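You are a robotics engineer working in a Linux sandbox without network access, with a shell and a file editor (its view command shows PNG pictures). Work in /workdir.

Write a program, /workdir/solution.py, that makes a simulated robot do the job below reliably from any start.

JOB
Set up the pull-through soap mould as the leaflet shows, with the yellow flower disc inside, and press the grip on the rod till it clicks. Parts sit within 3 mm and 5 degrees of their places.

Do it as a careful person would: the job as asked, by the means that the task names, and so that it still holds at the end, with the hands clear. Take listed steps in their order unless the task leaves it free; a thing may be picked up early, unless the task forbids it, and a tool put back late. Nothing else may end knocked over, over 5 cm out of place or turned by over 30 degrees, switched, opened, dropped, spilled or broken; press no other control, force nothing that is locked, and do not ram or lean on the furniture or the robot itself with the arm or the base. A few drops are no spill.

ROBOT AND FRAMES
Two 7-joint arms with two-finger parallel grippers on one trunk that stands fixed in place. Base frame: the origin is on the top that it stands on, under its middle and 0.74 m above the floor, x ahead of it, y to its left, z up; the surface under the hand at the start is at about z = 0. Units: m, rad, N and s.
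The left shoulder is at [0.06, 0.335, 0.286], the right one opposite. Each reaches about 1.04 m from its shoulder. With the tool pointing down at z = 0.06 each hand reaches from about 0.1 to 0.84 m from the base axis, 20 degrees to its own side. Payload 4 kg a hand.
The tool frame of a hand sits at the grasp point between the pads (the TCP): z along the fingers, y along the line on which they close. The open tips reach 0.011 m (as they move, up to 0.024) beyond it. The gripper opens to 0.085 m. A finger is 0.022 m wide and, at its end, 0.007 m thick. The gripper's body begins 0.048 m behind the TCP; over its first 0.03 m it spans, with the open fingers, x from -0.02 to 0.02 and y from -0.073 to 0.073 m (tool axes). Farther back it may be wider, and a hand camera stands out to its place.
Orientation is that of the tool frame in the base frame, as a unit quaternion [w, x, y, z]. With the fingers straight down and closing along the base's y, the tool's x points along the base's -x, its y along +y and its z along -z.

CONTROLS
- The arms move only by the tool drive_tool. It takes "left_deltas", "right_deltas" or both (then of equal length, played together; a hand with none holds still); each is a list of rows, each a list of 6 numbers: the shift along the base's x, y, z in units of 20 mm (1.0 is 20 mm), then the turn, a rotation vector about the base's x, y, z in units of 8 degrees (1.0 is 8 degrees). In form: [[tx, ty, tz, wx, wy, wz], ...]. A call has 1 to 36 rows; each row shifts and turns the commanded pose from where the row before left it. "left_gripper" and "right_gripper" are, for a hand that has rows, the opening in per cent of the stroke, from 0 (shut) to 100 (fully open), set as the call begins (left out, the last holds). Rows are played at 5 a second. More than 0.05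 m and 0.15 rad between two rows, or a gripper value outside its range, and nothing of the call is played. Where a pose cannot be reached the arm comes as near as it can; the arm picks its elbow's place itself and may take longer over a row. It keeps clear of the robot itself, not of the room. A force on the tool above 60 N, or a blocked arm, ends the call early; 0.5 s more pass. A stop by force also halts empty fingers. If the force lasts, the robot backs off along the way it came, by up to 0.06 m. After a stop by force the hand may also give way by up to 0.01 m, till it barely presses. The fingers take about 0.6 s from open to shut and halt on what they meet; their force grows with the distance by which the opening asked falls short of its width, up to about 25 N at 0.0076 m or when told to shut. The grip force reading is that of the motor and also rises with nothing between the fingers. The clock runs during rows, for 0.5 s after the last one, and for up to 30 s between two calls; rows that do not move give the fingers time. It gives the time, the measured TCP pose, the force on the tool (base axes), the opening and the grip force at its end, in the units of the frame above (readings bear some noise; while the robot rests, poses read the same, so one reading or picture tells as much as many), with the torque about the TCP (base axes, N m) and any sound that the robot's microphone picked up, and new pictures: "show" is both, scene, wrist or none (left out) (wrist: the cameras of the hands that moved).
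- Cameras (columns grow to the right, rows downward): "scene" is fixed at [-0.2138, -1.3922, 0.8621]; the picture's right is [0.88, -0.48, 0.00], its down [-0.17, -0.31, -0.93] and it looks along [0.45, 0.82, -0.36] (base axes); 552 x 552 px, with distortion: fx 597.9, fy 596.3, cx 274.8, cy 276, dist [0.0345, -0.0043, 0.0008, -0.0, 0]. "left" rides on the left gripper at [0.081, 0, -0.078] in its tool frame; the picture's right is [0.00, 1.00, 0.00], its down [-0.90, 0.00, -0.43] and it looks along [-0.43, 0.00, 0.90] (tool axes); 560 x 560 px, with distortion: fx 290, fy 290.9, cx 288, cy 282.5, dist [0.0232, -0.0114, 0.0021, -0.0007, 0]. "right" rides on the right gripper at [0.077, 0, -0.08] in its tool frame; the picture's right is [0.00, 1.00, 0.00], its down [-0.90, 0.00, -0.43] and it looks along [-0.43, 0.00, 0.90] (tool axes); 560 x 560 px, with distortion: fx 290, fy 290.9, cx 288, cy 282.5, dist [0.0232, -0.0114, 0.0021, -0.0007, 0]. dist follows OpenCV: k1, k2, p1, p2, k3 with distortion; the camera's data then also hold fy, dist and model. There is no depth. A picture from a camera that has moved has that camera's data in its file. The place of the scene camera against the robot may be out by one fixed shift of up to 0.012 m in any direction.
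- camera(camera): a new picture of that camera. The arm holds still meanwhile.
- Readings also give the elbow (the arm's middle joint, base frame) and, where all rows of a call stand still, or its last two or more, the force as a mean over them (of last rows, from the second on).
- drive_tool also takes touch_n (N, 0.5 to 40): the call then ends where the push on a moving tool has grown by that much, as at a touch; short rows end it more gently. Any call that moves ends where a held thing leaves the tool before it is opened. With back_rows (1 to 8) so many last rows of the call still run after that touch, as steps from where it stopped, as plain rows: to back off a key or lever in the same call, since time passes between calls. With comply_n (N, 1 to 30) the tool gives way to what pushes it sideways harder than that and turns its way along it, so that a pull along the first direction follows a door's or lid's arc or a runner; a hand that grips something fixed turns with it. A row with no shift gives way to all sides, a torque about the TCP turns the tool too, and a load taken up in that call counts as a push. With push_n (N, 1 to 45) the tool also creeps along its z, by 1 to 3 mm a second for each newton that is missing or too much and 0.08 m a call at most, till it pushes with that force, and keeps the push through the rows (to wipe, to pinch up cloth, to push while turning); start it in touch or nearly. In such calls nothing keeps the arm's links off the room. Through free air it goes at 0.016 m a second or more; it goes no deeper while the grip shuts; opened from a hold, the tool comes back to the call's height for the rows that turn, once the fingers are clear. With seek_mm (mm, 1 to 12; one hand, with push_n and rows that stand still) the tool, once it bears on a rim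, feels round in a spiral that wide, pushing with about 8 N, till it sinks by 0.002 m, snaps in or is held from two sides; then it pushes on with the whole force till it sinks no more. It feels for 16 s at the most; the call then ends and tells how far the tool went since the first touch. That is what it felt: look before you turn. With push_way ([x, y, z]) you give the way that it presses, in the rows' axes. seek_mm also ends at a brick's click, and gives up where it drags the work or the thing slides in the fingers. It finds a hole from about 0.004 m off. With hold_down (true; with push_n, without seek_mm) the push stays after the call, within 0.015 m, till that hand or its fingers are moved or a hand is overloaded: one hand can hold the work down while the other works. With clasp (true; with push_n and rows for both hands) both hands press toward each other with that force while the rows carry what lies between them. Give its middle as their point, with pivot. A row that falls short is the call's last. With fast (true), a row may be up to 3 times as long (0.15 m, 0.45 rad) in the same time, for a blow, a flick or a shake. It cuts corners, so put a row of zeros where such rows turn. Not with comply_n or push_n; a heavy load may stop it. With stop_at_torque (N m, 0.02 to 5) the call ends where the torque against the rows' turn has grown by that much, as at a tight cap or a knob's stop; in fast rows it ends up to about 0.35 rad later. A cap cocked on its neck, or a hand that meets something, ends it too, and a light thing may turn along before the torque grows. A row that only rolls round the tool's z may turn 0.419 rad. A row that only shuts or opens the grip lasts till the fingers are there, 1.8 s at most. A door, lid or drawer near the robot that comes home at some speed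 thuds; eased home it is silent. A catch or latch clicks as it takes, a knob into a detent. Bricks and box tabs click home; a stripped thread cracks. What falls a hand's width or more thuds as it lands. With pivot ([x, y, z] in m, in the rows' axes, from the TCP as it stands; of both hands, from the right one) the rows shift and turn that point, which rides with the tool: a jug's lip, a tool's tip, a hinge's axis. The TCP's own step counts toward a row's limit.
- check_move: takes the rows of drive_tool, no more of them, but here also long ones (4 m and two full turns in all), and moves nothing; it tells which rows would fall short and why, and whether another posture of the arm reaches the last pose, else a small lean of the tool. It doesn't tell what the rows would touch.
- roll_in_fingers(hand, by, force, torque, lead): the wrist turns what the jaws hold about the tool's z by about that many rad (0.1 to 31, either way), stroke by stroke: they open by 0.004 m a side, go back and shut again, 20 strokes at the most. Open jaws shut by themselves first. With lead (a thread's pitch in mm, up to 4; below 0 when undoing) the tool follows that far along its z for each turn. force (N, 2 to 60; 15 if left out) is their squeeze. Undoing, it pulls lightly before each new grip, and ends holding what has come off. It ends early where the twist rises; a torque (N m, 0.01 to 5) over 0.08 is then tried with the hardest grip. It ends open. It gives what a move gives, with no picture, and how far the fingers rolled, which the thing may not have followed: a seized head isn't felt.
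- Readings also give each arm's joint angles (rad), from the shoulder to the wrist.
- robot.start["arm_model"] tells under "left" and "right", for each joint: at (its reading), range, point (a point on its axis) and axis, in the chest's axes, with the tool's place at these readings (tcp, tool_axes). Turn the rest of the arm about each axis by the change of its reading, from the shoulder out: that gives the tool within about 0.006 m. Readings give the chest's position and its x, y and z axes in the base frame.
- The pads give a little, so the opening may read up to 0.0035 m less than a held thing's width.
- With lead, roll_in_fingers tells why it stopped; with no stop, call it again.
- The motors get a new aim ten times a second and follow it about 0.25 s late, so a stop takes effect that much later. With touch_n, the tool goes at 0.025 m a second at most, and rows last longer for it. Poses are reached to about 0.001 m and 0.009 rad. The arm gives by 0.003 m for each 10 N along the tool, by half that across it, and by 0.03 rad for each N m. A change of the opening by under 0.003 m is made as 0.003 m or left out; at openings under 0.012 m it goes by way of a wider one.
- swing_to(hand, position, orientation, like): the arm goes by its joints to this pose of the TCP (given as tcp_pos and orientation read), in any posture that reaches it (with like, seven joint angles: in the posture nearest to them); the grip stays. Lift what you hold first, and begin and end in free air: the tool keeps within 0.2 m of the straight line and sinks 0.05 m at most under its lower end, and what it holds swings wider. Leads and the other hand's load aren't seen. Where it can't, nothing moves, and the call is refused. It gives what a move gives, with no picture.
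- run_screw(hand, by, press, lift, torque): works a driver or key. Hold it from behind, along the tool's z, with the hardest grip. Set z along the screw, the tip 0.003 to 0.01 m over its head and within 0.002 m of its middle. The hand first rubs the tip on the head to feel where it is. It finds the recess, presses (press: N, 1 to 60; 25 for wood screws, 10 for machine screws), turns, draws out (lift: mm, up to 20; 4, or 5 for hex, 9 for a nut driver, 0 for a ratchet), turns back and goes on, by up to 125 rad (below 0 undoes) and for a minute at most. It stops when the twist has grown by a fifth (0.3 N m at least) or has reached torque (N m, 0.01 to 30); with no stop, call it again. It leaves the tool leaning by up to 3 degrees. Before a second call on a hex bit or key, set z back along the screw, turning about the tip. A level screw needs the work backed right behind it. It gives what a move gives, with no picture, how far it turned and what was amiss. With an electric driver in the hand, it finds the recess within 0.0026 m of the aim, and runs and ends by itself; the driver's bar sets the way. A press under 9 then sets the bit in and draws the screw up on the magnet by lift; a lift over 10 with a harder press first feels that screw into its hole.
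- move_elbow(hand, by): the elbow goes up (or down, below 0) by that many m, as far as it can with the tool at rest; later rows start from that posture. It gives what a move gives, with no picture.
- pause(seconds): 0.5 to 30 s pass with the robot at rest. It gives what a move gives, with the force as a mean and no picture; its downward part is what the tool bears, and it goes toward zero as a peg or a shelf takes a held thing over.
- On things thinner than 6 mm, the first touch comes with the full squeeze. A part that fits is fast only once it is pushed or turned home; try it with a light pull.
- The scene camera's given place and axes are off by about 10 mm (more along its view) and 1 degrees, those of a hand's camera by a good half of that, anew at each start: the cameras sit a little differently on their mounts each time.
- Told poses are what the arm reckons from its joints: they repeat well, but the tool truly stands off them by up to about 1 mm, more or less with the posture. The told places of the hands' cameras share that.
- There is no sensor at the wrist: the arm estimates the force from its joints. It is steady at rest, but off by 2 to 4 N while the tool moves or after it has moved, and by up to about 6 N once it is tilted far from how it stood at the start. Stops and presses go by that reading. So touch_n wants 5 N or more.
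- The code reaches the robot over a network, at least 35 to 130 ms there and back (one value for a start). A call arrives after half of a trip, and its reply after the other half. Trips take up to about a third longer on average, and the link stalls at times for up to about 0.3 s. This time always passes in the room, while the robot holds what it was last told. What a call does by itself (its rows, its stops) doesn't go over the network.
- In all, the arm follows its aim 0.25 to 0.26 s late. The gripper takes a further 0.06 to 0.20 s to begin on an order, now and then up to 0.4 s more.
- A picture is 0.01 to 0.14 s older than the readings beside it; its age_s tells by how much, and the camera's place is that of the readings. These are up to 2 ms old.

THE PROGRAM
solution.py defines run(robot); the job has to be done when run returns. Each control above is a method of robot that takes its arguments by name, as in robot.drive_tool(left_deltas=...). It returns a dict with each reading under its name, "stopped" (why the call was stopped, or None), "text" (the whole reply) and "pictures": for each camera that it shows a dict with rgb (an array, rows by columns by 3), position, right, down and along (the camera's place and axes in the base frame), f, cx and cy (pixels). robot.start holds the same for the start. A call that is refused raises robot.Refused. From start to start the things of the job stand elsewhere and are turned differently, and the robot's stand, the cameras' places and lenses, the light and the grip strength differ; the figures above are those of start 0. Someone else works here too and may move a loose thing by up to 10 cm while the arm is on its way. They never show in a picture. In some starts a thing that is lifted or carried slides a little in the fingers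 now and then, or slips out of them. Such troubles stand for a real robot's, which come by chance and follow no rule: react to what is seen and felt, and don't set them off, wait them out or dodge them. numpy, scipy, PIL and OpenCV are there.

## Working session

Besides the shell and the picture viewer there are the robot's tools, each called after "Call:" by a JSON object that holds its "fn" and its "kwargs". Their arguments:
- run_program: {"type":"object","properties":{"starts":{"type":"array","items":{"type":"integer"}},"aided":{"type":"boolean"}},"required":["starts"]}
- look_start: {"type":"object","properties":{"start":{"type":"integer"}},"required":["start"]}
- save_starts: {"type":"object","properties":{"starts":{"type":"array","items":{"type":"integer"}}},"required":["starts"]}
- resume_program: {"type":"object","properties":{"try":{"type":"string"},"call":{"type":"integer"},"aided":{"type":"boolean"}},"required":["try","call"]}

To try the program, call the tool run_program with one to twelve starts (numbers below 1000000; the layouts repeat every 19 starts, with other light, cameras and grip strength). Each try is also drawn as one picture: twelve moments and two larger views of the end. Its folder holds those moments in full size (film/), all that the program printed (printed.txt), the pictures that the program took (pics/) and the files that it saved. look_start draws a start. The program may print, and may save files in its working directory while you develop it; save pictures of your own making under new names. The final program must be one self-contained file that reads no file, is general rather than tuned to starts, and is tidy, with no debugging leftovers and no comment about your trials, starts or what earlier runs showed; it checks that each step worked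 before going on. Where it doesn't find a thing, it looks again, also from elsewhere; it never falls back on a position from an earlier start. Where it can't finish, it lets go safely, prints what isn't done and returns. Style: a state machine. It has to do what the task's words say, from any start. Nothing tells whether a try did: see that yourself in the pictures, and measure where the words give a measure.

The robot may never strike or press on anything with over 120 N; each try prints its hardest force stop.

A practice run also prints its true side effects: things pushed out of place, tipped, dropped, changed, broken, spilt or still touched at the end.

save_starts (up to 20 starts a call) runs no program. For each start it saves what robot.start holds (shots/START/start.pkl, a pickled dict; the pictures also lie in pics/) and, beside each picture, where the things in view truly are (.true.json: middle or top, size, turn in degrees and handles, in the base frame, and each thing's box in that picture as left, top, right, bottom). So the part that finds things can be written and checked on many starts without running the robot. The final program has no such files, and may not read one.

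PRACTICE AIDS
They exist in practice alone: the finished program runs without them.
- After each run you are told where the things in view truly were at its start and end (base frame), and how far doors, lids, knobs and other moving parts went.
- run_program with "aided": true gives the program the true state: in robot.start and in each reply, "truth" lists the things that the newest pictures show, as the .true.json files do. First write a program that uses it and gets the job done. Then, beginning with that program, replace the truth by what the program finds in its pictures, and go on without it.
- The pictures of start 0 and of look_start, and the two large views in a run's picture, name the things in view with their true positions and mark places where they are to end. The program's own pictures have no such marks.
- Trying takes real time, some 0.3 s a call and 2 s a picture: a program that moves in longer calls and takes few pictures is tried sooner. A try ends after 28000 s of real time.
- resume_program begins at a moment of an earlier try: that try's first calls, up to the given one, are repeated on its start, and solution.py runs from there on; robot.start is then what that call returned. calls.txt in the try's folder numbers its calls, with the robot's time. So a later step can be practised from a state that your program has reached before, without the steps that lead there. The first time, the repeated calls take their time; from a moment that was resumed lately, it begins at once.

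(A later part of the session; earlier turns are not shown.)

```bash
cd /workdir && awk '/== seat pipe/,/== recover/' runs/028_start75/log.txt | cut -c1-200 | head -110; python3 - <<'E'
import cv2,numpy as np
d='runs/028_start75/'
ims=[cv2.imread(d+f) for f in ['fit041_0.jpg','fit041_1.jpg','fit045_0.jpg','fit045_1.jpg']]
print([i.shape for i in ims])
h=max(i.shape[0] for i in ims)
cv2.imwrite('v/a.png',np.vstack([np.hstack(ims[:2]),np.hstack(ims[2:])]))
E
```

```text
== seat pipe right #201 t413 real 473
   #202 drive_tool stopped in row 6 (right hand): the force on the tool changed by as much as was asked; the commanded pose now lies on the row's line, as far along as the tool got
   touch True proud 12.2 [-1.8 -2.5 -4.4]
== press pipe right #205 t420 real 480
   step [-0.1  0.  13.7] [0.1 0.  0.3] [-1.7  0.7  0.8] 0.0416
   step [-0.1 -0.1 12.6] [-0.1  0.2 -0.1] [-0.3  0.3  0.6] 0.0416
   step [-0.2  0.2 11.2] [-0.   0.1 -0.2] [ 0.4 -0.1  3.2] 0.0416
   step [-0.2  0.3 11.2] [ 0.3 -0.2 -1.7] [ 0.4 -0.7  5.4] 0.0416
   step [-0.2 -0.1 11.1] [ 0.6 -0.3 -3.1] [0.9 0.8 7.6] 0.042
   step [-0.1  0.  11. ] [ 0.8 -0.1 -4.5] [ 0.4 -0.4  9.5] 0.042
   step [-0.8  0.1 10.3] [ 1.7 -0.3 -5.3] [-2.  -0.1 10.8] 0.042
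   step [0.  0.5 9.3] [ 1.3 -0.8 -5.8] [-2.6  0.4  8.7] 0.0424
   #223 drive_tool stopped in row 1 (right hand): the held thing left the tool; the commanded pose is now the measured one
   step [-0.7 -0.4  9.1] [ 1.5 -0.3 -7.1] [-2.9  0.   2. ] 0.0408
   step [-0.7  0.1  8.8] [ 1.6 -0.4 -8.3] [-1.9  0.   4.8] 0.0412
   step [-0.8  0.1  8.7] [ 2.  -0.5 -9.7] [-1.9 -0.3  6.4] 0.0412
   step [-0.8  0.2  8.6] [  2.5  -0.8 -11.1] [-2.7 -0.4  9.4] 0.0416
   step [-0.7  0.3  8.5] [  2.6  -1.2 -12.5] [-2.7 -0.7 11. ] 0.0416
   step [-0.5  0.1  8.4] [  2.6  -1.4 -13.9] [-3.3 -0.5 12.4] 0.042
   step [0.5 0.3 5.4] [  1.4  -1.8 -12.4] [-0.3  1.8 11.6] 0.0456
   #230 drive_tool stopped in row 1 (right hand): the held thing left the tool; the commanded pose is now the measured one
   step [-0.5 -1.1 -1. ] [ 1.9 -0.3 -7.5] [-1.7 -0.3  4.5] 0.0408
   step [ 0.3 -0.4 -0.9] [ 1.2 -0.  -9.1] [-0.9  0.   4. ] 0.0408
   step [ 0.1  0.5 -1.2] [  0.9  -0.5 -10.3] [-0.8 -1.1  6.2] 0.0412
   step [-0.3  0.6 -1.4] [  1.1  -1.3 -11.6] [-1.   0.8  7. ] 0.0416
   step [-0.2  0.5 -1.6] [  1.1  -1.7 -12.9] [-1.3  0.8  8.6] 0.0416
   step [ 0.6  0.7 -1.9] [  0.2  -2.2 -14.1] [-1.3  1.6  8.7] 0.0416
   step [ 0.8  0.9 -2.4] [ -0.8  -2.8 -15.1] [ 0.4  0.1 11.9] 0.042
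   step [-0.1 -0.3 -2.7] [ -0.7  -2.5 -16.3] [ 3.   0.8 14.8] 0.0424
   step [ 0.4  0.5 -3. ] [ -0.5  -2.8 -17.5] [ 2.5 -0.2 16. ] 0.0424
   step [ 1.2  0.3 -3.9] [ -1.2  -3.1 -18.1] [ 3.3  0.4 16.9] 0.0424
   step [ 0.8  0.  -4.6] [ -1.3  -3.1 -18.9] [ 4.9  2.3 17. ] 0.0424
   step [ 1.   0.2 -4.8] [ -1.3  -2.8 -20.2] [ 4.4  1.4 18.1] 0.0424
   eased [-1.4  0.2  3.3] [-0.6 -0.8 -0.3]
== inspect pipe right #244 t469 real 541
  fit42 #249 | foot d[-0.2 0.9 -0.2] 0.1° t0.2 s0.56/623 err[-0.8 0.8 -0.4] T0
  among43 #249 | rod d[0.3 0.5 0.4] 0.1° t0.1 s0.53/136 err[-0.5 0.3 0.5] T0
  among44 #249 | pipe d[4.6 2.3 7.5] 3.2° t3.4 s0.43/364 err[-1.0 -0.9 1.5] T6
  fit45 #249 | foot d[-0.3 -0.5 -0.1] 0.1° t0.2 s0.56/627 err[-1.1 0.3 -0.6] T0 | pipe d[-0.4 -0.3 -0.4] 0.0° t3.4 s0.44/360 err[-1.4 -1.2 1.2] T6 | rod d[-0.3 -0.2 -0.1] 0.1° t0.2 s0.59/122 err[-0.9 
RESULT pipe [1.2 1.6 7.3] 3.3
== press pipe right #249 t482 real 553
   step [0.5 0.1 9.2] [-0.5 -0.1 -1. ] [ 0.4 -0.3  0.3] 0.0408
   step [0.3 0.2 7.4] [-0.7 -0.4 -0.7] [ 0.5 -2.1 -0.9] 0.0408
   step [ 0.  -1.   6.4] [-0.6  0.2 -1.2] [ 1.3 -1.5 -0.5] 0.0412
   step [ 0.2 -0.1  6. ] [-0.6  0.  -2.3] [ 0.2 -3.9  2.4] 0.0408
   step [ 0.1 -0.2  5.8] [-0.6 -0.6 -3.6] [ 1.4 -3.   3.9] 0.0412
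   step [ 0.2 -0.4  5.6] [-0.5 -0.8 -4.9] [ 0.4 -2.4  4.7] 0.0416
   step [-0.4  0.4  5.3] [-0.1 -1.6 -6.1] [ 1.2 -2.6  7.7] 0.042
   step [-0.4  0.1  5. ] [ 0.6 -2.3 -7.3] [ 0.7 -1.1  9.6] 0.042
   step [ 0.5 -0.6  3.2] [ 0.2 -1.9 -7. ] [ 0.5 -0.8  7. ] 0.042
   step [ 0.8 -1.9 -2.1] [-0.5 -0.1 -3.2] [-1.2 -0.4  5.6] 0.0408
   step [ 0.2  0.  -2. ] [-0.9 -0.2 -4.8] [ 0.2 -0.9  6.9] 0.0408
   step [-0.6  0.2 -2.5] [-0.3 -0.6 -5.8] [ 0.  -0.7  8.1] 0.0408
   step [-0.7  0.3 -2.6] [ 0.4 -1.  -7.2] [-1.  -1.2 10.3] 0.0412
   step [-0.6  0.6 -2.9] [ 0.8 -1.9 -8.4] [-2.2 -1.3 12.2] 0.0412
   step [-0.3  0.6 -3. ] [ 0.7 -2.7 -9.8] [-2.4  0.5 12.4] 0.0416
   step [-0.1  0.8 -3.2] [  0.3  -3.4 -11.1] [-3.  -0.5 13.8] 0.0416
   step [-0.6  0.7 -3.6] [  0.3  -4.2 -12.2] [-1.3  1.  16.4] 0.042
   step [-0.7  0.5 -3.7] [  0.7  -4.5 -13.6] [-1.8  1.3 18. ] 0.0424
   step [-0.7  0.9 -3.8] [  1.1  -5.2 -15. ] [-1.9 -0.5 19.5] 0.042
   step [-0.8  0.7 -4.1] [  1.5  -6.  -16.2] [-2.3  0.8 21. ] 0.0424
   step [-1.3  0.7 -4.1] [  2.3  -6.5 -17.7] [-1.6  1.6 22.2] 0.0428
   step [-0.8  0.7 -4.2] [  2.8  -6.9 -19.1] [-3.4  1.1 24.4] 0.0428
   step [-0.1  0.3 -4.6] [  2.2  -7.  -20.2] [-3.5 -0.4 27.9] 0.0428
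   step [-0.6  0.4 -4.8] [  2.1  -7.5 -21.5] [-3.2  0.2 30.2] 0.0432
   eased [-0.6  0.7 -2.6] [-1.1  0.5  1.7]
== inspect pipe right #282 t523 real 608
  fit46 #287 | foot d[0.4 0.4 -0.1] 0.1° t0.2 s0.54/624 err[-0.7 0.7 -0.7] T0
  among47 #287 | rod d[1.5 2.7 0.8] 1.8° t1.8 s0.45/137 err[-0.2 -0.6 -0.4] T2
  among48 #287 | pipe d[0.9 4.6 8.2] 2.9° t2.7 s0.35/363 err[-1.5 -1.8 2.1] T6
  fit49 #287 | foot d[-0.2 -0.6 -0.1] 0.1° t0.2 s0.55/625 err[-0.9 0.1 -0.8] T0 | pipe d[-0.7 -0.1 -0.6] 0.2° t2.9 s0.37/361 err[-2.2 -1.9 1.5] T6 | rod d[-0.4 -0.2 -0.2] 0.1° t1.7 s0.52/117 err[-0.6 
RESULT pipe [1.1 2.  7.8] 2.9
== press pipe right #287 t533 real 620
   step [-0.4  0.5 10. ] [ 0.4 -0.5 -0.8] [ 1.2  0.4 -0.5] 0.0416
   step [ 0.4 -0.4  7.7] [ 0.2 -0.   0. ] [ 1.7 -0.9  0.8] 0.0416
   step [ 0.6 -0.3  7. ] [-0.   0.1 -0.8] [ 1.7 -1.8  1.5] 0.0416
   step [-0.7  0.4  5.4] [ 1.  -0.7 -0.7] [ 2.2 -0.6  1.8] 0.0416
   step [ 0.7 -0.6  4.2] [ 0.8 -0.2 -1. ] [ 0.9 -0.9  1.5] 0.0416
   step [ 0.8 -0.2  3.8] [ 0.1 -0.2 -2.1] [ 1.3 -2.4  3.4] 0.0416
   step [0.6 0.1 3.6] [-0.2 -0.7 -3.4] [ 1.5 -0.9  4.8] 0.0416
   step [0.5 0.6 3.3] [-0.4 -1.5 -4.6] [ 1.5 -1.8  6.9] 0.042
   step [0.2 0.8 3. ] [-0.3 -2.7 -5.8] [ 1.5 -2.1  8.7] 0.042
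   step [-0.6 -0.5  2.8] [ 0.6 -2.6 -7.1] [ 1.6 -0.2  9.4] 0.0424
   step [-0.3  0.1  2.3] [ 1.2 -2.7 -8.1] [-0.5 -0.7 10.5] 0.0424
   step [-0.2  0.8  2.1] [ 1.3 -3.7 -9.4] [ 0.4 -0.2 12.2] 0.0428
   step [-0.1  0.8  2. ] [  1.5  -4.5 -10.8] [ 0.8  0.1 14.6] 0.0428
   step [0.3 0.3 1.8] [  1.4  -4.8 -12.1] [-0.2  2.1 15.2] 0.0432
   step [0.3 1.  0.9] [  1.   -5.4 -12.7] [-1.8  1.5 17.2] 0.0436
   #308 drive_tool stopped in row 1 (right hand): the held thing left the tool; the commanded pose is now the measured one
   step [ 1.3 -4.4 -8. ] [-0.6 -0.7 -5.3] [ 0.  -0.2  2.5] 0.0408
   eased [ 1.5 -3.7 -4.2] [ 0.5 -1.   0.2]
== inspect pipe right #311 t564 real 660
  fit50 #316 | foot d[0.3 0.6 0.1] 0.1° t0.3 s0.56/627 err[-0.6 0.7 -0.7] T0
  among51 #316 | rod d[0.3 2.8 0.1] 1.5° t1.5 s0.52/138 err[-0.2 -0.5 -1.1] T2
  among52 #316 | pipe d[-0.4 4.4 8.8] 2.9° t2.6 s0.31/369 err[-1.8 -3.1 2.5] T7
  fit53 #316 | foot d[-0.3 -0.6 0.1] 0.1° t0.2 s0.56/630 err[-0.9 0.1 -0.6] T0 | pipe d[-0.7 -0.4 -0.3] 0.3° t2.8 s0.34/366 err[-2.5 -3.4 2.2] T7 | rod d[-0.1 -0.2 -0.1] 0.1° t1.4 s0.56/118 err[-0.4 -
RESULT pipe [1.  2.1 8.4] 3.0
inspect (pipe): the pipe does not sit in its place
== recover pipe right #316 t584 real 676
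[(560, 560, 3), (560, 560, 3), (560, 560, 3), (560, 560, 3)]
```

View /workdir/v/a.png

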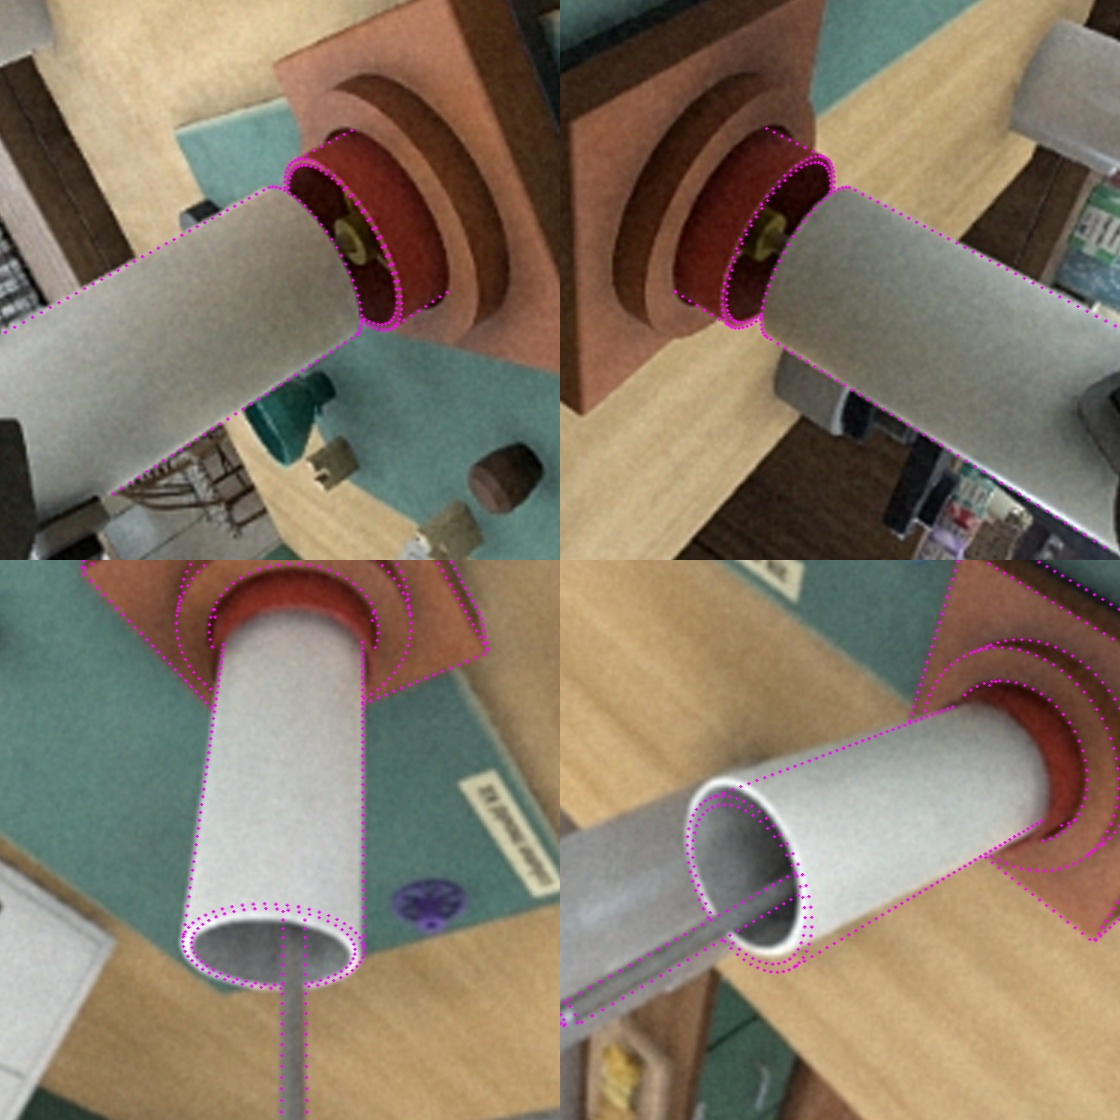

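```bash
cd /workdir && for d in runs/02[678]_start*; do echo "$d: $(awk '/== seat pipe/{f=1} f&&/touch/{print; exit}' $d/log.txt) | $(grep 'RESULT pipe' $d/log.txt | head -1)"; done; for s in 70 72 73; do awk '/== seat pipe/,/== inspect pipe/' runs/028_start$s/log.txt | cut -c1-120; done; grep -n "^20[0-5]" runs/028_start75/calls.txt | cut -c1-400
```

```text
runs/026_start5:  | RESULT pipe [-0.  -0.2  0.6] 0.2
runs/027_start0:    touch True proud 15.8 [ 3.5 -0.1  2.3] | RESULT pipe [-0.2 -0.5 -0. ] 0.6
runs/027_start1:  | 
runs/027_start12:    touch True proud 13.1 [ 2.2  0.1 -2.1] | RESULT pipe [-0.9 -0.5  0.2] 0.1
runs/027_start15:  | 
runs/027_start17:    touch True proud 13.4 [ 2.1  2.  -6.6] | RESULT pipe [ 0.2 -0.2  0.2] 0.2
runs/027_start3:    touch True proud 12.4 [-0.9  0.3 -2.4] | RESULT pipe [0.5 0.4 0.7] 0.1
runs/027_start4:    touch True proud 15.9 [ 0.8  2.2 -2.3] | RESULT pipe [ 0.5 -0.5  0.3] 0.2
runs/027_start8:    touch True proud 12.1 [-1.  -0.8 -3.2] | RESULT pipe [ 0.4 -0.4  0.6] 0.4
runs/028_start58:    touch False proud 1.0 [-0.6 -0.7 11.1] | RESULT pipe [ 1.  -0.7  0.3] 0.4
runs/028_start63:  | 
runs/028_start66:    touch True proud 10.3 [ 1.   1.6 -8.8] | RESULT pipe [ 0.1 -0.5  0.4] 0.3
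runs/028_start68:  | 
runs/028_start70:    touch False proud 0.6 [-2.   0.4 11.6] | RESULT pipe [0.6 0.1 0.3] 0.1
runs/028_start71:    touch False proud 1.8 [0.5 0.  7.5] | RESULT pipe [-0.1 -0.2  0.5] 0.2
runs/028_start72:    touch True proud 1.3 [0.8 0.5 1.9] | RESULT pipe [ 0.2 -0.2  0.4] 0.1
runs/028_start73:    touch True proud 9.7 [ 1.  -0.5 -5.9] | RESULT pipe [-0.7 -0.4  0.6] 0.1
runs/028_start75:    touch True proud 12.2 [-1.8 -2.5 -4.4] | RESULT pipe [1.2 1.6 7.3] 3.3
== seat pipe right #204 t436 real 496
   touch False proud 0.6 [-2.   0.4 11.6]
== press pipe right #208 t442 real 504
   step [-0.1  0.2  2.3] [ 0.1 -0.2 -0.5] [-0.7  0.5  0.3] 0.041
   step [0.  0.5 0.7] [-0.  -0.6 -0.4] [ 0.1  0.9 -0.6] 0.041
   step [-0.4  0.3  0.2] [ 0.4 -0.7 -1.4] [-0.9  1.2  2.5] 0.0413
   step [-0.4  0.2  0.1] [ 0.6 -0.7 -2.8] [-1.   0.2  4.9] 0.0413
   step [-0.2  0.1  0.1] [ 0.6 -0.7 -4.3] [-1.9  0.3  8.6] 0.0413
   step [-0.4  0.1  0. ] [ 0.6 -0.8 -5.7] [-1.4  0.4 10.7] 0.0413
   step [-0.1  0.3 -0.2] [ 0.4 -1.  -7. ] [-2.4 -0.9 14.3] 0.0417
   step [-0.2  0.4 -0.3] [ 0.2 -1.6 -8.4] [-1.5 -0.8 16.4] 0.0421
   step [ 0.1 -0.4 -1.2] [-0.2 -1.3 -9. ] [ 0.9 -1.6 15.5] 0.0449
   step [ 0.4 -0.3 -0.1] [ -0.5  -1.4 -11.6] [ 1.5 -3.1 20.3] 0.0394
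   #228 drive_tool stopped in row 2 (right hand): the held thing left the tool; the commanded pose is now the measured o
   eased [ 0.6  0.7 11.5] [2.2 2.  0.4]
== inspect pipe right #231 t480 real 552
== seat pipe right #220 t467 real 525
   #221 drive_tool stopped in row 7 (right hand): the force on the tool changed by as much as was asked; the commanded p
   touch True proud 1.3 [0.8 0.5 1.9]
== press pipe right #224 t474 real 534
   step [0.3 0.  2.4] [-0.3  0.   0.2] [ 0.2 -0.8  0.5] 0.0416
   step [-0.8  0.   1.2] [ 0.5 -0.2 -0.1] [ 0.9 -0.3  0.5] 0.0416
   step [0.5 0.5 0.1] [ 0.2 -0.7 -0.5] [ 0.1 -1.8  1.3] 0.0416
   step [ 0.   0.3 -0.1] [ 0.2 -1.4 -1.8] [ 0.6 -0.4  3.5] 0.0416
   step [-0.1  0.2 -0.2] [ 0.5 -1.7 -3.2] [ 0.5 -0.7  5.3] 0.0416
   step [ 0.   0.2 -0.2] [ 0.6 -2.  -4.7] [-1.2 -1.2  9.2] 0.0416
   step [-0.1  0.1 -0.3] [ 0.4 -2.3 -6.1] [ 0.  -0.7 10.3] 0.042
   step [-0.1  0.2 -0.3] [ 0.5 -2.7 -7.6] [-1.4 -1.7 12.3] 0.042
   step [ 0.   0.1 -0.4] [ 0.2 -3.1 -9. ] [ 0.7 -0.6 15.6] 0.0416
   step [ 0.1  0.  -0.5] [  0.3  -3.2 -10.4] [ 0.3 -0.4 17. ] 0.042
   step [-0.7 -1.7 -0.5] [  1.   -1.6 -11.9] [-2.4 -6.7 23. ] 0.0412
   #246 drive_tool stopped in row 2 (right hand): the held thing left the tool; the commanded pose is now the measured o
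   eased [-1.8  0.2 11.6] [-0.4 -0.3  0. ]
== inspect pipe right #249 t517 real 586
== seat pipe right #198 t448 real 514
   #199 drive_tool stopped in row 6 (right hand): the force on the tool changed by as much as was asked; the commanded p
   touch True proud 9.7 [ 1.  -0.5 -5.9]
== press pipe right #202 t455 real 524
   step [ 0.   0.4 11.5] [ 0.  -0.4  0. ] [0.  0.6 0. ] 0.0409
   step [ 0.5 -0.4  9.7] [-0.5  0.1  0.3] [-1.5  0.4  0.8] 0.0409
   step [-0.5  0.4  9.3] [-0.3 -0.2 -0.8] [-0.5 -0.6  1.5] 0.0409
   step [-0.1  0.5  9.1] [-0.3 -0.8 -2.1] [-1.1 -0.3  5.6] 0.0409
   step [-0.2  0.1  9. ] [-0.3 -1.  -3.5] [-0.1 -0.6  7.4] 0.0409
   step [0.  0.3 8.8] [-0.3 -1.4 -4.8] [-0.9 -0.4  8.3] 0.0409
   step [-0.6 -0.1  7.7] [ 0.1 -1.4 -5.2] [ 0.1  1.9 10.4] 0.0413
   step [0.  0.3 6.1] [ 0.1 -1.3 -5.1] [ 1.6  1.2 10.2] 0.0413
   step [-0.1  0.3  4.9] [ 0.5 -1.4 -5.4] [-0.4 -0.7 10. ] 0.0413
   step [ 0.2 -0.1  3.1] [ 0.2 -1.4 -5.1] [-1.   0.  10.4] 0.0413
   step [-0.1  0.1  1.8] [ 0.1 -1.5 -5.3] [-0.8 -1.5 11.4] 0.0413
   step [0.1 0.  1. ] [-0.1 -1.8 -6. ] [-1.   0.  10.5] 0.0413
   step [-0.3  0.1  0.1] [-0.  -1.9 -6.6] [-0.2 -0.7 11.3] 0.0413
   step [-0.1 -0.1 -0. ] [ 0.  -1.9 -8. ] [-1.8 -1.2 13.6] 0.0413
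   step [-0.2 -0.1 -0.1] [-0.1 -2.1 -9.4] [-1.1 -1.5 16.6] 0.0416
   step [-0.2  0.  -0.1] [ -0.1  -2.4 -10.9] [-1.1 -1.8 18.2] 0.0416
   step [-0.1  0.  -0.2] [ -0.3  -2.7 -12.3] [-1.6 -1.7 21.3] 0.042
   eased [-0.2  0.1  0.1] [-0.5 -0.8  3.8]
== inspect pipe right #230 t498 real 579
200:200 412.6 s drive_tool
201:201 413.4 s drive_tool
202:202 415.2 s drive_tool
203:203 416.5 s drive_tool
204:204 418.7 s drive_tool
205:205 419.8 s drive_tool
```

```bash
cd /workdir && cat spy.py; cat dev_resume.py; cat dev_probe.py | head -60
```

```text
# development wrapper: logs calls, keeps pictures with their state
import sys; sys.path.insert(0,'/workdir')
import core,pickle,time,numpy as np
class Spy:
    def __init__(s,robot,verbose=False):
        s._r=robot; s.start=robot.start; s.Refused=robot.Refused; s.n=0; s.verbose=verbose; s.truth={}; s.note(robot.start)
    def note(s,o):
        for t in o.get('truth') or []:
            if t['centre'][2]<0.55: s.truth[t['name']]=t
    def __getattr__(s,name):
        f=getattr(s._r,name)
        def g(**k):
            try: o=f(**k)
            except s.Refused as e:
                print('   !! refused',name,e,np.round(k.get('position',0),2)); raise
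            s.n+=1; s.note(o)
            extra=[l for l in o['text'].split('\n') if not l.startswith(('t:','left_','right_','chest','head pan','left joints','right joints','picture','truth','stops so far'))]
            if 'heard' in o['text']: extra.append(str([(a,o[a]) for a in o if 'hear' in a or 'sound' in a]))
            if name!='camera' and (extra or s.verbose): print('   #%d %s'%(s.n,name),' | '.join(extra)[:400])
            return o
        return g
import sys; sys.path.insert(0,'/workdir')
from dbg import *
import os,glob
@quiet
def run(robot):
    robot=Spy(robot); hook(robot,dump=True)
    path,stop=open('/workdir/resume.txt').read().split()
    job,state=load(robot,path)
    if stop!='-':
        f=job.choose
        def choose():
            if len(job.stack)>=int(stop) and job.checked: return None
            return f()
        job.choose=choose
    job.run(state)
import sys; sys.path.insert(0,'/workdir')
from dbg import *
@quiet
def run(robot):
    robot=Spy(robot); job,state=load(robot,'/workdir/runs/020_start7/s0034.pkl'); h=job.hands[1]; r=robot._r
    def sw(q,like=True):
        t=h.kinematics.forward(q[None])[0][0]
        k=dict(hand='right',position=t[:3,3].tolist(),orientation=np.roll(Rotation.from_matrix(t[:3,:3]).as_quat(),1).tolist())
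        if like: k['like']=q.tolist()
        t0=time.time()
        try: o=r.swing_to(**k); h.readings.update(o); print(' ok',q.round(2),'->',h.posture.round(2),t[:3,3].round(3),o['t'],round(time.time()-t0,1),h.opening,o['stopped'],[l for l in o['text'].split('\n') if 'heard' in l]); return True
        except r.Refused as e: print(' no',q.round(2),t[:3,3].round(3),like,e,round(time.time()-t0,1))
    q=h.posture; print(' ',h.opening,h.reading('gripper_force'),robot.start['t'])
    for g in([0.95, 0.65, -0.2, 1.68, -1.43, -0.11, -1.56],[0.96, 0.64, -0.13, 1.71, -1.09, 0.15, -1.61],[0.49, 0.24, -0.13, 1.87, -0.92, 0.46, -1.14]):
        g=np.array(g); print(' goal',g,job.space(h).room(np.linspace(q,g,7)).round(3))
        if sw(g): sw(q); continue
        for s in np.linspace(q,g,7)[1:]: sw(s)
        if not sw(q):
            for s in np.linspace(g,q,7)[1:]: sw(s)
```

```bash
cd /workdir && grep -v "^   step" runs/028_start63/log.txt | awk '/== fetch rod/{f=1} f' | cut -c1-200 | head -70; echo; echo ======; grep -v "^   step" runs/028_start68/log.txt | awk '/== fetch rod/{f=1} f' | cut -c1-200 | head -70
```

```text
== fetch rod right #72 t150 real 201
  fit10 #75 | rod d[-0.6 -0.4 -0.1] 0.1° t89.8 s0.60/256 err[0.3 -2.2 0.8] T90
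  fit11 #77 | rod d[0.1 0.1 0.0] 0.0° t89.8 s0.63/292 err[0.3 -2.1 0.9] T90
  fit12 #79 | rod d[0.0 -0.4 -0.0] 0.1° t89.8 s0.64/313 err[0.4 -2.5 0.8] T90
carry (rod): the rod was dropped for practice
== recover rod right #83 t170 real 220
== search rod right #87 t174 real 222
== fetch rod right #93 t197 real 240
  fit13 #96 | rod d[-0.1 0.1 0.0] 0.5° t89.1 s0.44/260 err[0.3 -0.1 -2.4] T90
  fit14 #98 | rod d[0.0 -0.4 0.5] 0.3° t88.8 s0.49/292 err[0.3 -0.5 -1.8] T90
  fit15 #100 | rod d[0.2 0.6 0.1] 0.3° t88.7 s0.32/269 err[0.5 0.1 -1.8] T90
== carry rod right #103 t213 real 256
== aim rod right #106 t221 real 264
  among16 #112 | rod d[2.7 -1.7 2.0] 0.5° t0.6 s0.43/398 err[1.1 -1.9 1.7] T179
  fit17 #112 | cap d[-0.6 0.1 -0.3] 0.3° t0.6 s0.72/311 err[-0.1 -1.4 0.4] T0
  fit18 #112 | rod d[-0.5 -0.7 0.5] 0.6° t0.8 s0.41/242 err[0.6 -2.6 2.2] T179 | cap d[0.1 -0.1 0.1] 0.1° t0.5 s0.63/311 err[0.0 -1.5 0.5] T0
== seat rod right #116 t236 real 284
   touch False proud 1.8 [-0.5 -0.9  5.8]
   #118 drive_tool heard: thud | [('heard', 'thud')]
== inspect rod right #120 t244 real 291
  fit19 #125 | foot d[0.2 0.5 -0.6] 0.1° t0.0 s0.59/642 err[0.4 -0.6 -0.1] T0
  among20 #125 | rod d[0.6 -3.6 -0.5] 0.4° t0.4 s0.17/315 err[80.0 -85.2 94.9] T71
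  fit21 #125 | foot d[-0.2 0.3 0.1] 0.0° t0.0 s0.58/647 err[0.2 -0.3 0.0] T0 | rod d[-0.0 1.1 0.1] 0.1° t0.5 s0.17/318 err[80.0 -84.1 95.0] T71
RESULT rod [ 0.6 -2.1 -0.5] 0.5
inspect (rod): the rod is not to be seen in the mould
== recover rod right #125 t272 real 310
== inspect rod right #129 t276 real 313
  fit22 #135 | foot d[0.2 -0.2 -0.4] 0.1° t0.1 s0.60/643 err[0.4 -0.4 -0.3] T0
  among23 #135 | rod d[0.1 -3.4 -0.1] 0.6° t0.7 s0.16/319 err[79.6 -84.9 95.0] T71
  fit24 #135 | foot d[-0.1 0.3 0.1] 0.0° t0.0 s0.59/647 err[0.3 -0.1 -0.3] T0 | rod d[0.2 1.0 0.0] 0.1° t0.5 s0.16/320 err[79.8 -83.9 95.1] T71
RESULT rod [ 0.1 -2.  -0.1] 0.5
inspect (rod): the rod is not to be seen in the mould
== recover rod right #135 t298 real 328
== search rod right #139 t302 real 331
search (rod): the rod is nowhere to be seen
== recover rod right #191 t477 real 462
== search rod right #197 t486 real 468
search (rod): the rod is nowhere to be seen
== recover rod right #252 t663 real 602
== search rod right #258 t677 real 612
search (rod): the rod is nowhere to be seen
== recover rod right #319 t873 real 763
== search rod right #325 t890 real 773
search (rod): the rod is nowhere to be seen
== recover rod right #380 t1079 real 906
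== search rod right #387 t1092 real 914
search (rod): the rod is nowhere to be seen
== recover rod right #440 t1270 real 1040
== search rod right #447 t1286 real 1049
== inspect rod right #462 t1340 real 1087
  fit25 #467 | foot d[-0.1 -0.6 0.6] 0.1° t0.1 s0.58/888 err[0.2 -0.7 0.3] T0
  among26 #467 | cap d[0.6 0.4 0.4] 0.6° t0.5 s0.67/446 err[0.8 -1.3 1.2] T0
  fit27 #467 | foot d[0.0 -0.2 0.0] 0.0° t0.0 s0.56/887 err[0.2 -0.9 0.3] T0 | cap d[-0.3 0.0 -0.7] 0.1° t0.5 s0.67/444 err[0.5 -1.3 0.5] T0
RESULT cap [ 0.4  0.7 -0.3] 0.5
== fetch rod right #467 t1367 real 1104
fetch (rod): the rod cannot be taken by either hand
== recover rod right #467 t1367 real 1108
== search rod right #471 t1376 real 1112
search (rod): the rod is nowhere to be seen
== give_up rod right #524 t1574 real 1237
Not done: the rod, disc, pipe, collar, spout, grip.

======
== fetch rod right #96 t203 real 245
  fit13 #99 | rod d[-0.7 -0.3 -0.1] 0.4° t89.8 s0.39/249 err[0.5 -0.3 -0.4] T90
  fit14 #101 | rod d[-0.2 -0.0 -0.2] 0.2° t89.9 s0.40/288 err[0.3 -0.3 -0.6] T90
  fit15 #103 | rod d[-0.1 0.6 -0.2] 0.2° t90.1 s0.42/310 err[0.2 0.3 -0.8] T90
carry (rod): the rod was dropped for practice
== recover rod right #107 t223 real 265
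== search rod right #111 t227 real 268
== search rod right #118 t250 real 284
== fetch rod right #125 t278 real 305
fetch (rod): the rod cannot be taken by either hand
== recover rod right #125 t278 real 308
== search rod right #129 t286 real 312
== fetch rod right #135 t314 real 333
  fit16 #141 | rod d[0.8 -0.4 -0.1] 0.2° t90.3 s0.52/167 err[-0.1 -0.4 0.7] T92
  fit17 #143 | rod d[0.4 -0.1 -0.0] 0.0° t90.3 s0.61/204 err[0.3 -0.5 0.6] T92
  fit18 #145 | rod d[-0.6 0.6 -0.0] 0.0° t90.3 s0.55/214 err[-0.3 0.2 0.6] T92
== set_aside rod left #148 t337 real 354
== recover rod left #154 t355 real 373
== search rod left #158 t359 real 376
search (rod): the rod is nowhere to be seen
== recover rod left #211 t521 real 504
== search rod left #215 t526 real 507
search (rod): the rod is nowhere to be seen
== recover rod left #268 t714 real 652
== search rod left #272 t719 real 655
search (rod): the rod is nowhere to be seen
== recover rod left #326 t908 real 796
== search rod left #330 t912 real 799
search (rod): the rod is nowhere to be seen
== recover rod left #379 t1113 real 936
== search rod left #383 t1117 real 939
== search rod left #405 t1213 real 1006
== fetch rod left #411 t1236 real 1022
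  fit19 #417 | rod d[-0.9 0.1 -0.2] 0.2° t90.0 s0.40/242 err[-0.9 0.8 2.2] T92
  fit20 #419 | rod d[-0.1 -0.9 -0.1] 0.1° t90.1 s0.37/275 err[-1.0 -0.1 2.0] T92
  fit21 #421 | rod d[0.2 -0.4 -0.0] 0.0° t90.1 s0.41/297 err[-0.8 -0.5 2.0] T92
== carry rod left #424 t1257 real 1039
== aim rod left #427 t1271 real 1054
  among22 #433 | rod d[-1.3 -1.7 1.8] 1.4° t1.6 s0.50/422 err[-0.7 0.4 1.8] T178
  fit23 #433 | cap d[-0.3 1.4 -0.4] 0.1° t0.7 s0.66/331 err[-1.1 1.4 -0.3] T0
  fit24 #433 | rod d[-0.4 -0.0 0.4] 0.2° t1.8 s0.50/208 err[-1.1 0.4 2.2] T178 | cap d[0.1 -0.2 0.2] 0.0° t0.7 s0.55/331 err[-1.0 1.3 -0.1] T0
== seat rod left #437 t1293 real 1080
   touch False proud 1.5 [ 4.  -2.3  2.8]
   #440 drive_tool heard: thud | [('heard', 'thud')]
== inspect rod left #441 t1301 real 1087
  fit25 #447 | foot d[0.4 0.1 -0.7] 0.1° t0.1 s0.60/624 err[-0.5 -0.3 -0.6] T0
  among26 #447 | rod d[1.5 -3.1 14.9] 0.4° t0.4 s0.28/336 err[109.1 20.4 109.8] T71
  fit27 #447 | foot d[-0.6 0.6 0.1] 0.0° t0.1 s0.59/626 err[-1.1 0.3 -0.5] T0 | rod d[-0.2 0.3 0.3] 0.4° t0.5 s0.27/336 err[108.8 20.7 110.2] T71
RESULT rod [-2.1 -3.3 15.1] 0.5
inspect (rod): the rod is not to be seen in the mould
== recover rod left #447 t1331 real 1106
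== inspect rod left #451 t1335 real 1109
  fit28 #457 | foot d[0.8 -0.3 -0.3] 0.2° t0.2 s0.56/630 err[-0.3 0.0 -0.8] T0
  among29 #457 | rod d[1.3 -1.2 -1.9] 0.2° t0.4 s0.21/300 err[109.0 22.5 92.8] T71
  fit30 #457 | foot d[-0.5 0.2 0.2] 0.1° t0.2 s0.55/632 err[-0.8 0.2 -0.6] T0 | rod d[0.1 0.0 -0.2] 0.1° t0.5 s0.19/300 err[109.2 22.5 92.6] T71
RESULT rod [-0.5 -1.8 -2.3] 0.3
inspect (rod): the rod is not to be seen in the mould
== recover rod left #457 t1347 real 1117
== search rod left #461 t1352 real 1120
search (rod): the rod is nowhere to be seen
== give_up rod left #514 t1537 real 1243
Not done: the cap, rod, disc, pipe, collar, spout, grip.
```

View /workdir/runs/028_start63/film.png

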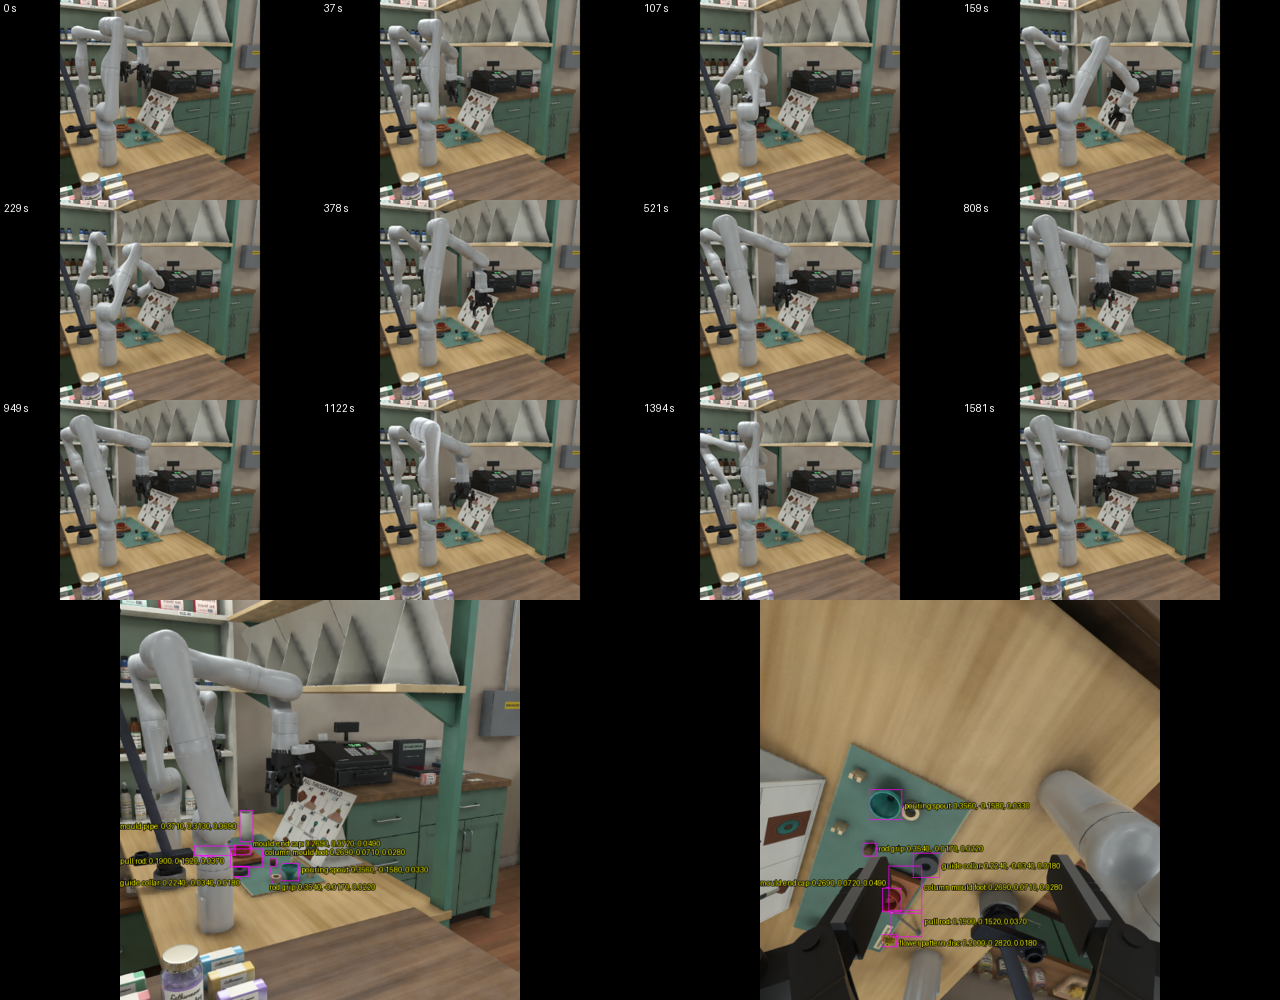

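View /workdir/runs/028_start68/film.png

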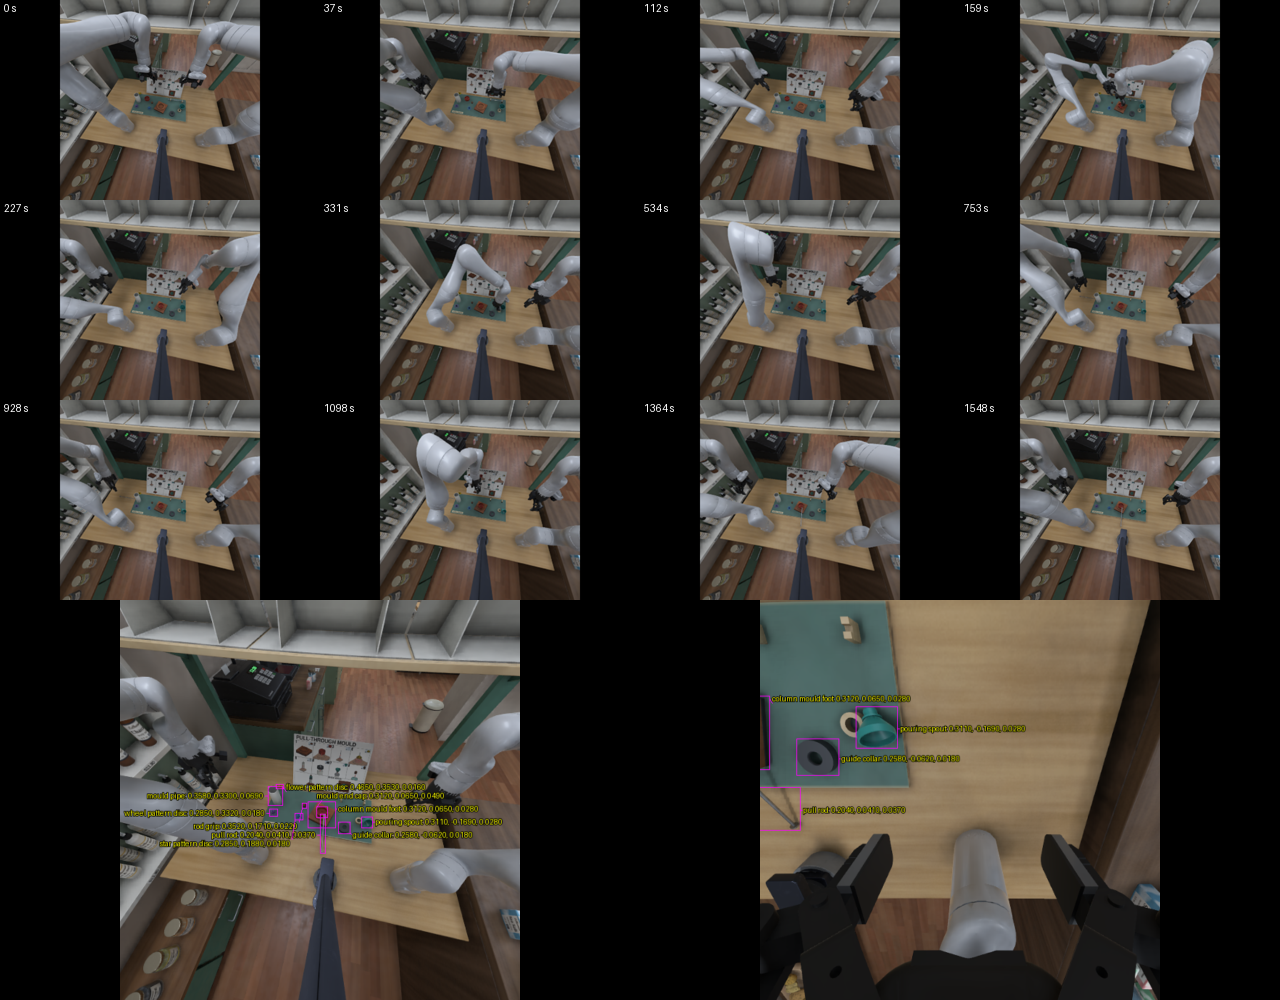

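```bash
cd /workdir && ls runs/028_start63/pics | head -80 | tr '\n' ' '; echo; ls runs/028_start68/pics | head -120| tr '\n' ' '; cat runs/028_start63/pics/$(ls runs/028_start63/pics | grep json | sed -n 30p); cat t20.py; cat dv.py; cat t24.py
```

```text
000_left.json 000_left.png 000_right.json 000_right.png 000_scene.json 000_scene.png 006_left.json 006_left.png 009_left.json 009_left.png 012_left.json 012_left.png 014_left.json 014_left.png 018_right.json 018_right.png 021_right.json 021_right.png 024_right.json 024_right.png 026_right.json 026_right.png 034_right.json 034_right.png 036_right.json 036_right.png 039_right.json 039_right.png 048_left.json 048_left.png 053_left.json 053_left.png 054_right.json 054_right.png 088_right.json 088_right.png 091_right.json 091_right.png 095_right.json 095_right.png 097_right.json 097_right.png 099_right.json 099_right.png 111_right.json 111_right.png 114_right.json 114_right.png 116_right.json 116_right.png 120_right.json 120_right.png 122_right.json 122_right.png 124_right.json 124_right.png 133_left.json 133_left.png 137_left.json 137_left.png 138_right.json 138_right.png 151_right.json 151_right.png 153_right.json 153_right.png 161_right.json 161_right.png 165_right.json 165_right.png 172_right.json 172_right.png 174_right.json 174_right.png 177_right.json 177_right.png 181_left.json 181_left.png 185_left.json 185_left.png 
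000_left.json 000_left.png 000_right.json 000_right.png 000_scene.json 000_scene.png 006_left.json 006_left.png 009_left.json 009_left.png 012_left.json 012_left.png 014_left.json 014_left.png 018_right.json 018_right.png 021_right.json 021_right.png 024_right.json 024_right.png 026_right.json 026_right.png 032_left.json 032_left.png 034_left.json 034_left.png 036_left.json 036_left.png 050_left.json 050_left.png 053_left.json 053_left.png 056_left.json 056_left.png 065_right.json 065_right.png 068_right.json 068_right.png 070_right.json 070_right.png 078_left.json 078_left.png 080_left.json 080_left.png 081_right.json 081_right.png 117_right.json 117_right.png 120_right.json 120_right.png 123_right.json 123_right.png 126_right.json 126_right.png 128_right.json 128_right.png 139_right.json 139_right.png 142_right.json 142_right.png 145_right.json 145_right.png 149_right.json 149_right.png 152_right.json 152_right.png 154_right.json 154_right.png 161_right.json 161_right.png 163_right.json 163_right.png 166_right.json 166_right.png 172_left.json 172_left.png 174_left.json 174_left.png 177_left.json 177_left.png 193_left.json 193_left.png 195_left.json 195_left.png 198_left.json 198_left.png 200_left.json 200_left.png 206_left.json 206_left.png 209_left.json 209_left.png 212_right.json 212_right.png 215_right.json 215_right.png 217_right.json 217_right.png 221_left.json 221_left.png 224_left.json 224_left.png 226_left.json 226_left.png 229_right.json 229_right.png 232_right.json 232_right.png 234_right.json 234_right.png 241_left.json 241_left.png 248_left.json 248_left.png 250_left.json 250_left.png 258_left.json 258_left.png 260_left.json 260_left.png {"position": [0.2085, 0.2973, 0.1613], "right": [0.4075, 0.4132, -0.8144], "down": [0.8811, 0.0564, 0.4696], "along": [0.24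, -0.9089, -0.3411], "f": 290.0, "cx": 288.0, "cy": 282.5, "fy": 290.9, "dist": [0.0232, -0.0114, 0.0021, -0.0007, 0], "model": "radial", "age_s": 0.034}from mock import *
import dbg
def restore(path,layout=None):
    d=pickle.load(open(path,'rb')); L=int(path.split('start')[1].split('/')[0])%19
    job=Dry(L); job.robot.start['arm_model']=d['arm_model']
    for h in job.hands: h.kinematics=job.robot.k[h.side]=Kinematics(job.robot.start,h.side)
    for s in SIDES: job.robot.q[s]=np.array(d['readings'][s+'_joint angles']); job.robot.o[s]=d['readings'][s+'_opening']
    job.hands[0].readings.update(job.robot.reply())
    job.things={n:Body(n,p) for n,p in d['things'].items()}; job.board=Body('board',d['board']); job.leaflet=Body('leaflet',d['leaflet'])
    for h,(l,n,g,w) in zip(job.hands,d['hands']): h.lens=l; h.load=job.things.get(n); h.grasp=g; h.way_out=w
    vars(job).update(d['own']); job.hand=d['hand'] and job.hands[SIDES.index(d['hand'])]
    return job,d['state']
if __name__=='__main__':
    job,st=restore('runs/024_start7/s0511.pkl'); print(st, job.name, job.hand.side)
    hand,part,body,foot=job.hand,job.part,job.things[job.name],job.foot
    print('left',job.hands[0].pose[:3,3],job.hands[0].posture,job.hands[0].kinematics.links(job.hands[0].posture[None])[1][0,7])
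    print('right',hand.pose[:3,3],hand.posture)
    opening,height,force=part.press
    home = pose(body.at(height), foot.pose[:3, :3]) @ pose(UP * fingertip(opening), leaning(0, 0))
    runs = lifted(home @ TURNS, (0.09, 0.045, 0.009))
    hand.set_fingers(0)
    for other in (True,False):
        obstacles = job.obstacles(hand, [foot] + [job.things[name] for name in job.stack],other_arm=other)
        space = Space(hand.kinematics, obstacles, hand.points(pitch=0.012)); o=space.options(runs); print(other,len(o),o[:2])
from core import *
import pickle
from mont import mont
def q2R(q): return Rotation.from_quat([q[1],q[2],q[3],q[0]]).as_matrix()
NAMES={'column mould foot':'foot','mould end cap':'cap','pull rod':'rod','flower pattern disc':'disc','mould pipe':'pipe','guide collar':'collar','pouring spout':'spout','rod grip':'grip','star pattern disc':'star','wheel pattern disc':'wheel','column mould kit board':'board','leaflet':'leaflet'}
def load2(path):
    d=pickle.load(open(path,'rb')); lenses={k:Lens() for k in SIDES}; views=[]
    for s in d['shots']:
        f,h=s['screens']; keep=h[:,1]<0.2
        views.append(View(s['pic'],lenses[s['side']],(f[keep],h[keep])))
    return d,lenses,views
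def draw(view,bodies,zoom=1,crop=None,gain=1.3,size=560,others=None):
    im=cv2.convertScaleAbs(view.image[:,:,::-1],alpha=gain)
    x0=y0=0
    if crop is not None:
        c=view.project(crop); h=size/zoom/2; x0,y0=c[0]-h,c[1]-h
    M=np.array([[zoom,0,-x0*zoom],[0,zoom,-y0*zoom]],float)
    im=cv2.warpAffine(im,M,(size,size),flags=cv2.INTER_CUBIC)
    for b in bodies:
        e=b.edges(view,others or bodies)
        if e is None: continue
        for u in e[1]: cv2.circle(im,tuple(np.round((u-[x0,y0])*zoom*16).astype(int)),16 if zoom>1 else 8,(255,0,255),-1,cv2.LINE_AA,4)
    return im
# false positives of find() when the true thing is blanked out
from dv import *
import glob,json,sys,os
from PIL import Image
np.set_printoptions(suppress=True,linewidth=200,precision=3)
def views_of(run,first,last,d):
    lens=dict(zip(SIDES,[h[0] for h in d['hands']])); out=[]
    for f in sorted(glob.glob(run+'/pics/*.png')):
        n,side=os.path.basename(f)[:-4].split('_')
        if side=='scene' or not first<=int(n)<=last: continue
        p=json.load(open(f[:-4]+'.json')); p['rgb']=np.array(Image.open(f).convert('RGB'))
        v=View(p,lens[side],[])
        cam=pose([0.081,0,-0.078] if side=='left' else [0.077,0,-0.08],Rotation.from_matrix(np.array([[0,1,0],[-0.902,0,-0.431],[-0.431,0,0.902]]).T).as_matrix())
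        tool=v.told@inverse(cam)
        v.screens=[b for b in [Block(tool@fr,h) for fr,h in hand_boxes(0.085)]+standing_things(d['leaflet']) if b.distance(v.told[:3,3])>0.025]
        out.append(v)
    return out
def survey(run):
    f=sorted(glob.glob(run+'/s0*.pkl'))[0]; d=pickle.load(open(f,'rb'))
    fs=sorted(glob.glob(run+'/pics/*_[lr]*.png'))[2:10]; last=int(os.path.basename(fs[-1])[:3])
    return d,views_of(run,1,last,d)
def one(run):
    d,views=survey(run); things={n:Body(n,p) for n,p in d['things'].items()}; out=[]
    fixed=standing_things(d['leaflet'])+fixtures(d['board'])[1:]
    for name in ('cap','spout','disc','pipe','collar','grip','rod'):
        if name not in things: continue
        true=things[name]; others=[b for n,b in things.items() if n!=name]
        fit([true],best_views(true,views,4),(2,),others); s='%s %-6s true %.2f/%d'%(run[5:],name,true.support,true.seen)
        ghost=Body(name,true.pose); ghost.name='ghost'
        trials=sketches(name,views,others+[ghost])
        for b in trials: fit([b.expect((12,12,5),(15,15,15))],best_views(b,views,4),(7,5,3,2,2),others+[ghost],play=MM)
        for b in trials:
            if b.support>0.27 and b.lowest>-0.003 and norm(b.middle-true.middle)>0.03:
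                pen=min(o.distance(apply(b.pose,b.shape.skin)).min() for o in fixed+[x for t in others for x in solids(t)])
                s+=' | FALSE %.2f/%d at %s tilt %.0f low %.0f pen %.0f'%(b.support,b.seen,b.middle,b.tilt,b.lowest*1000,pen*1000)
        out.append(s)
    return '\n'.join(out)
if __name__=='__main__':
    from multiprocessing import Pool
    for o in Pool(2).imap(one,sys.argv[1:]): print(o,flush=True)
```

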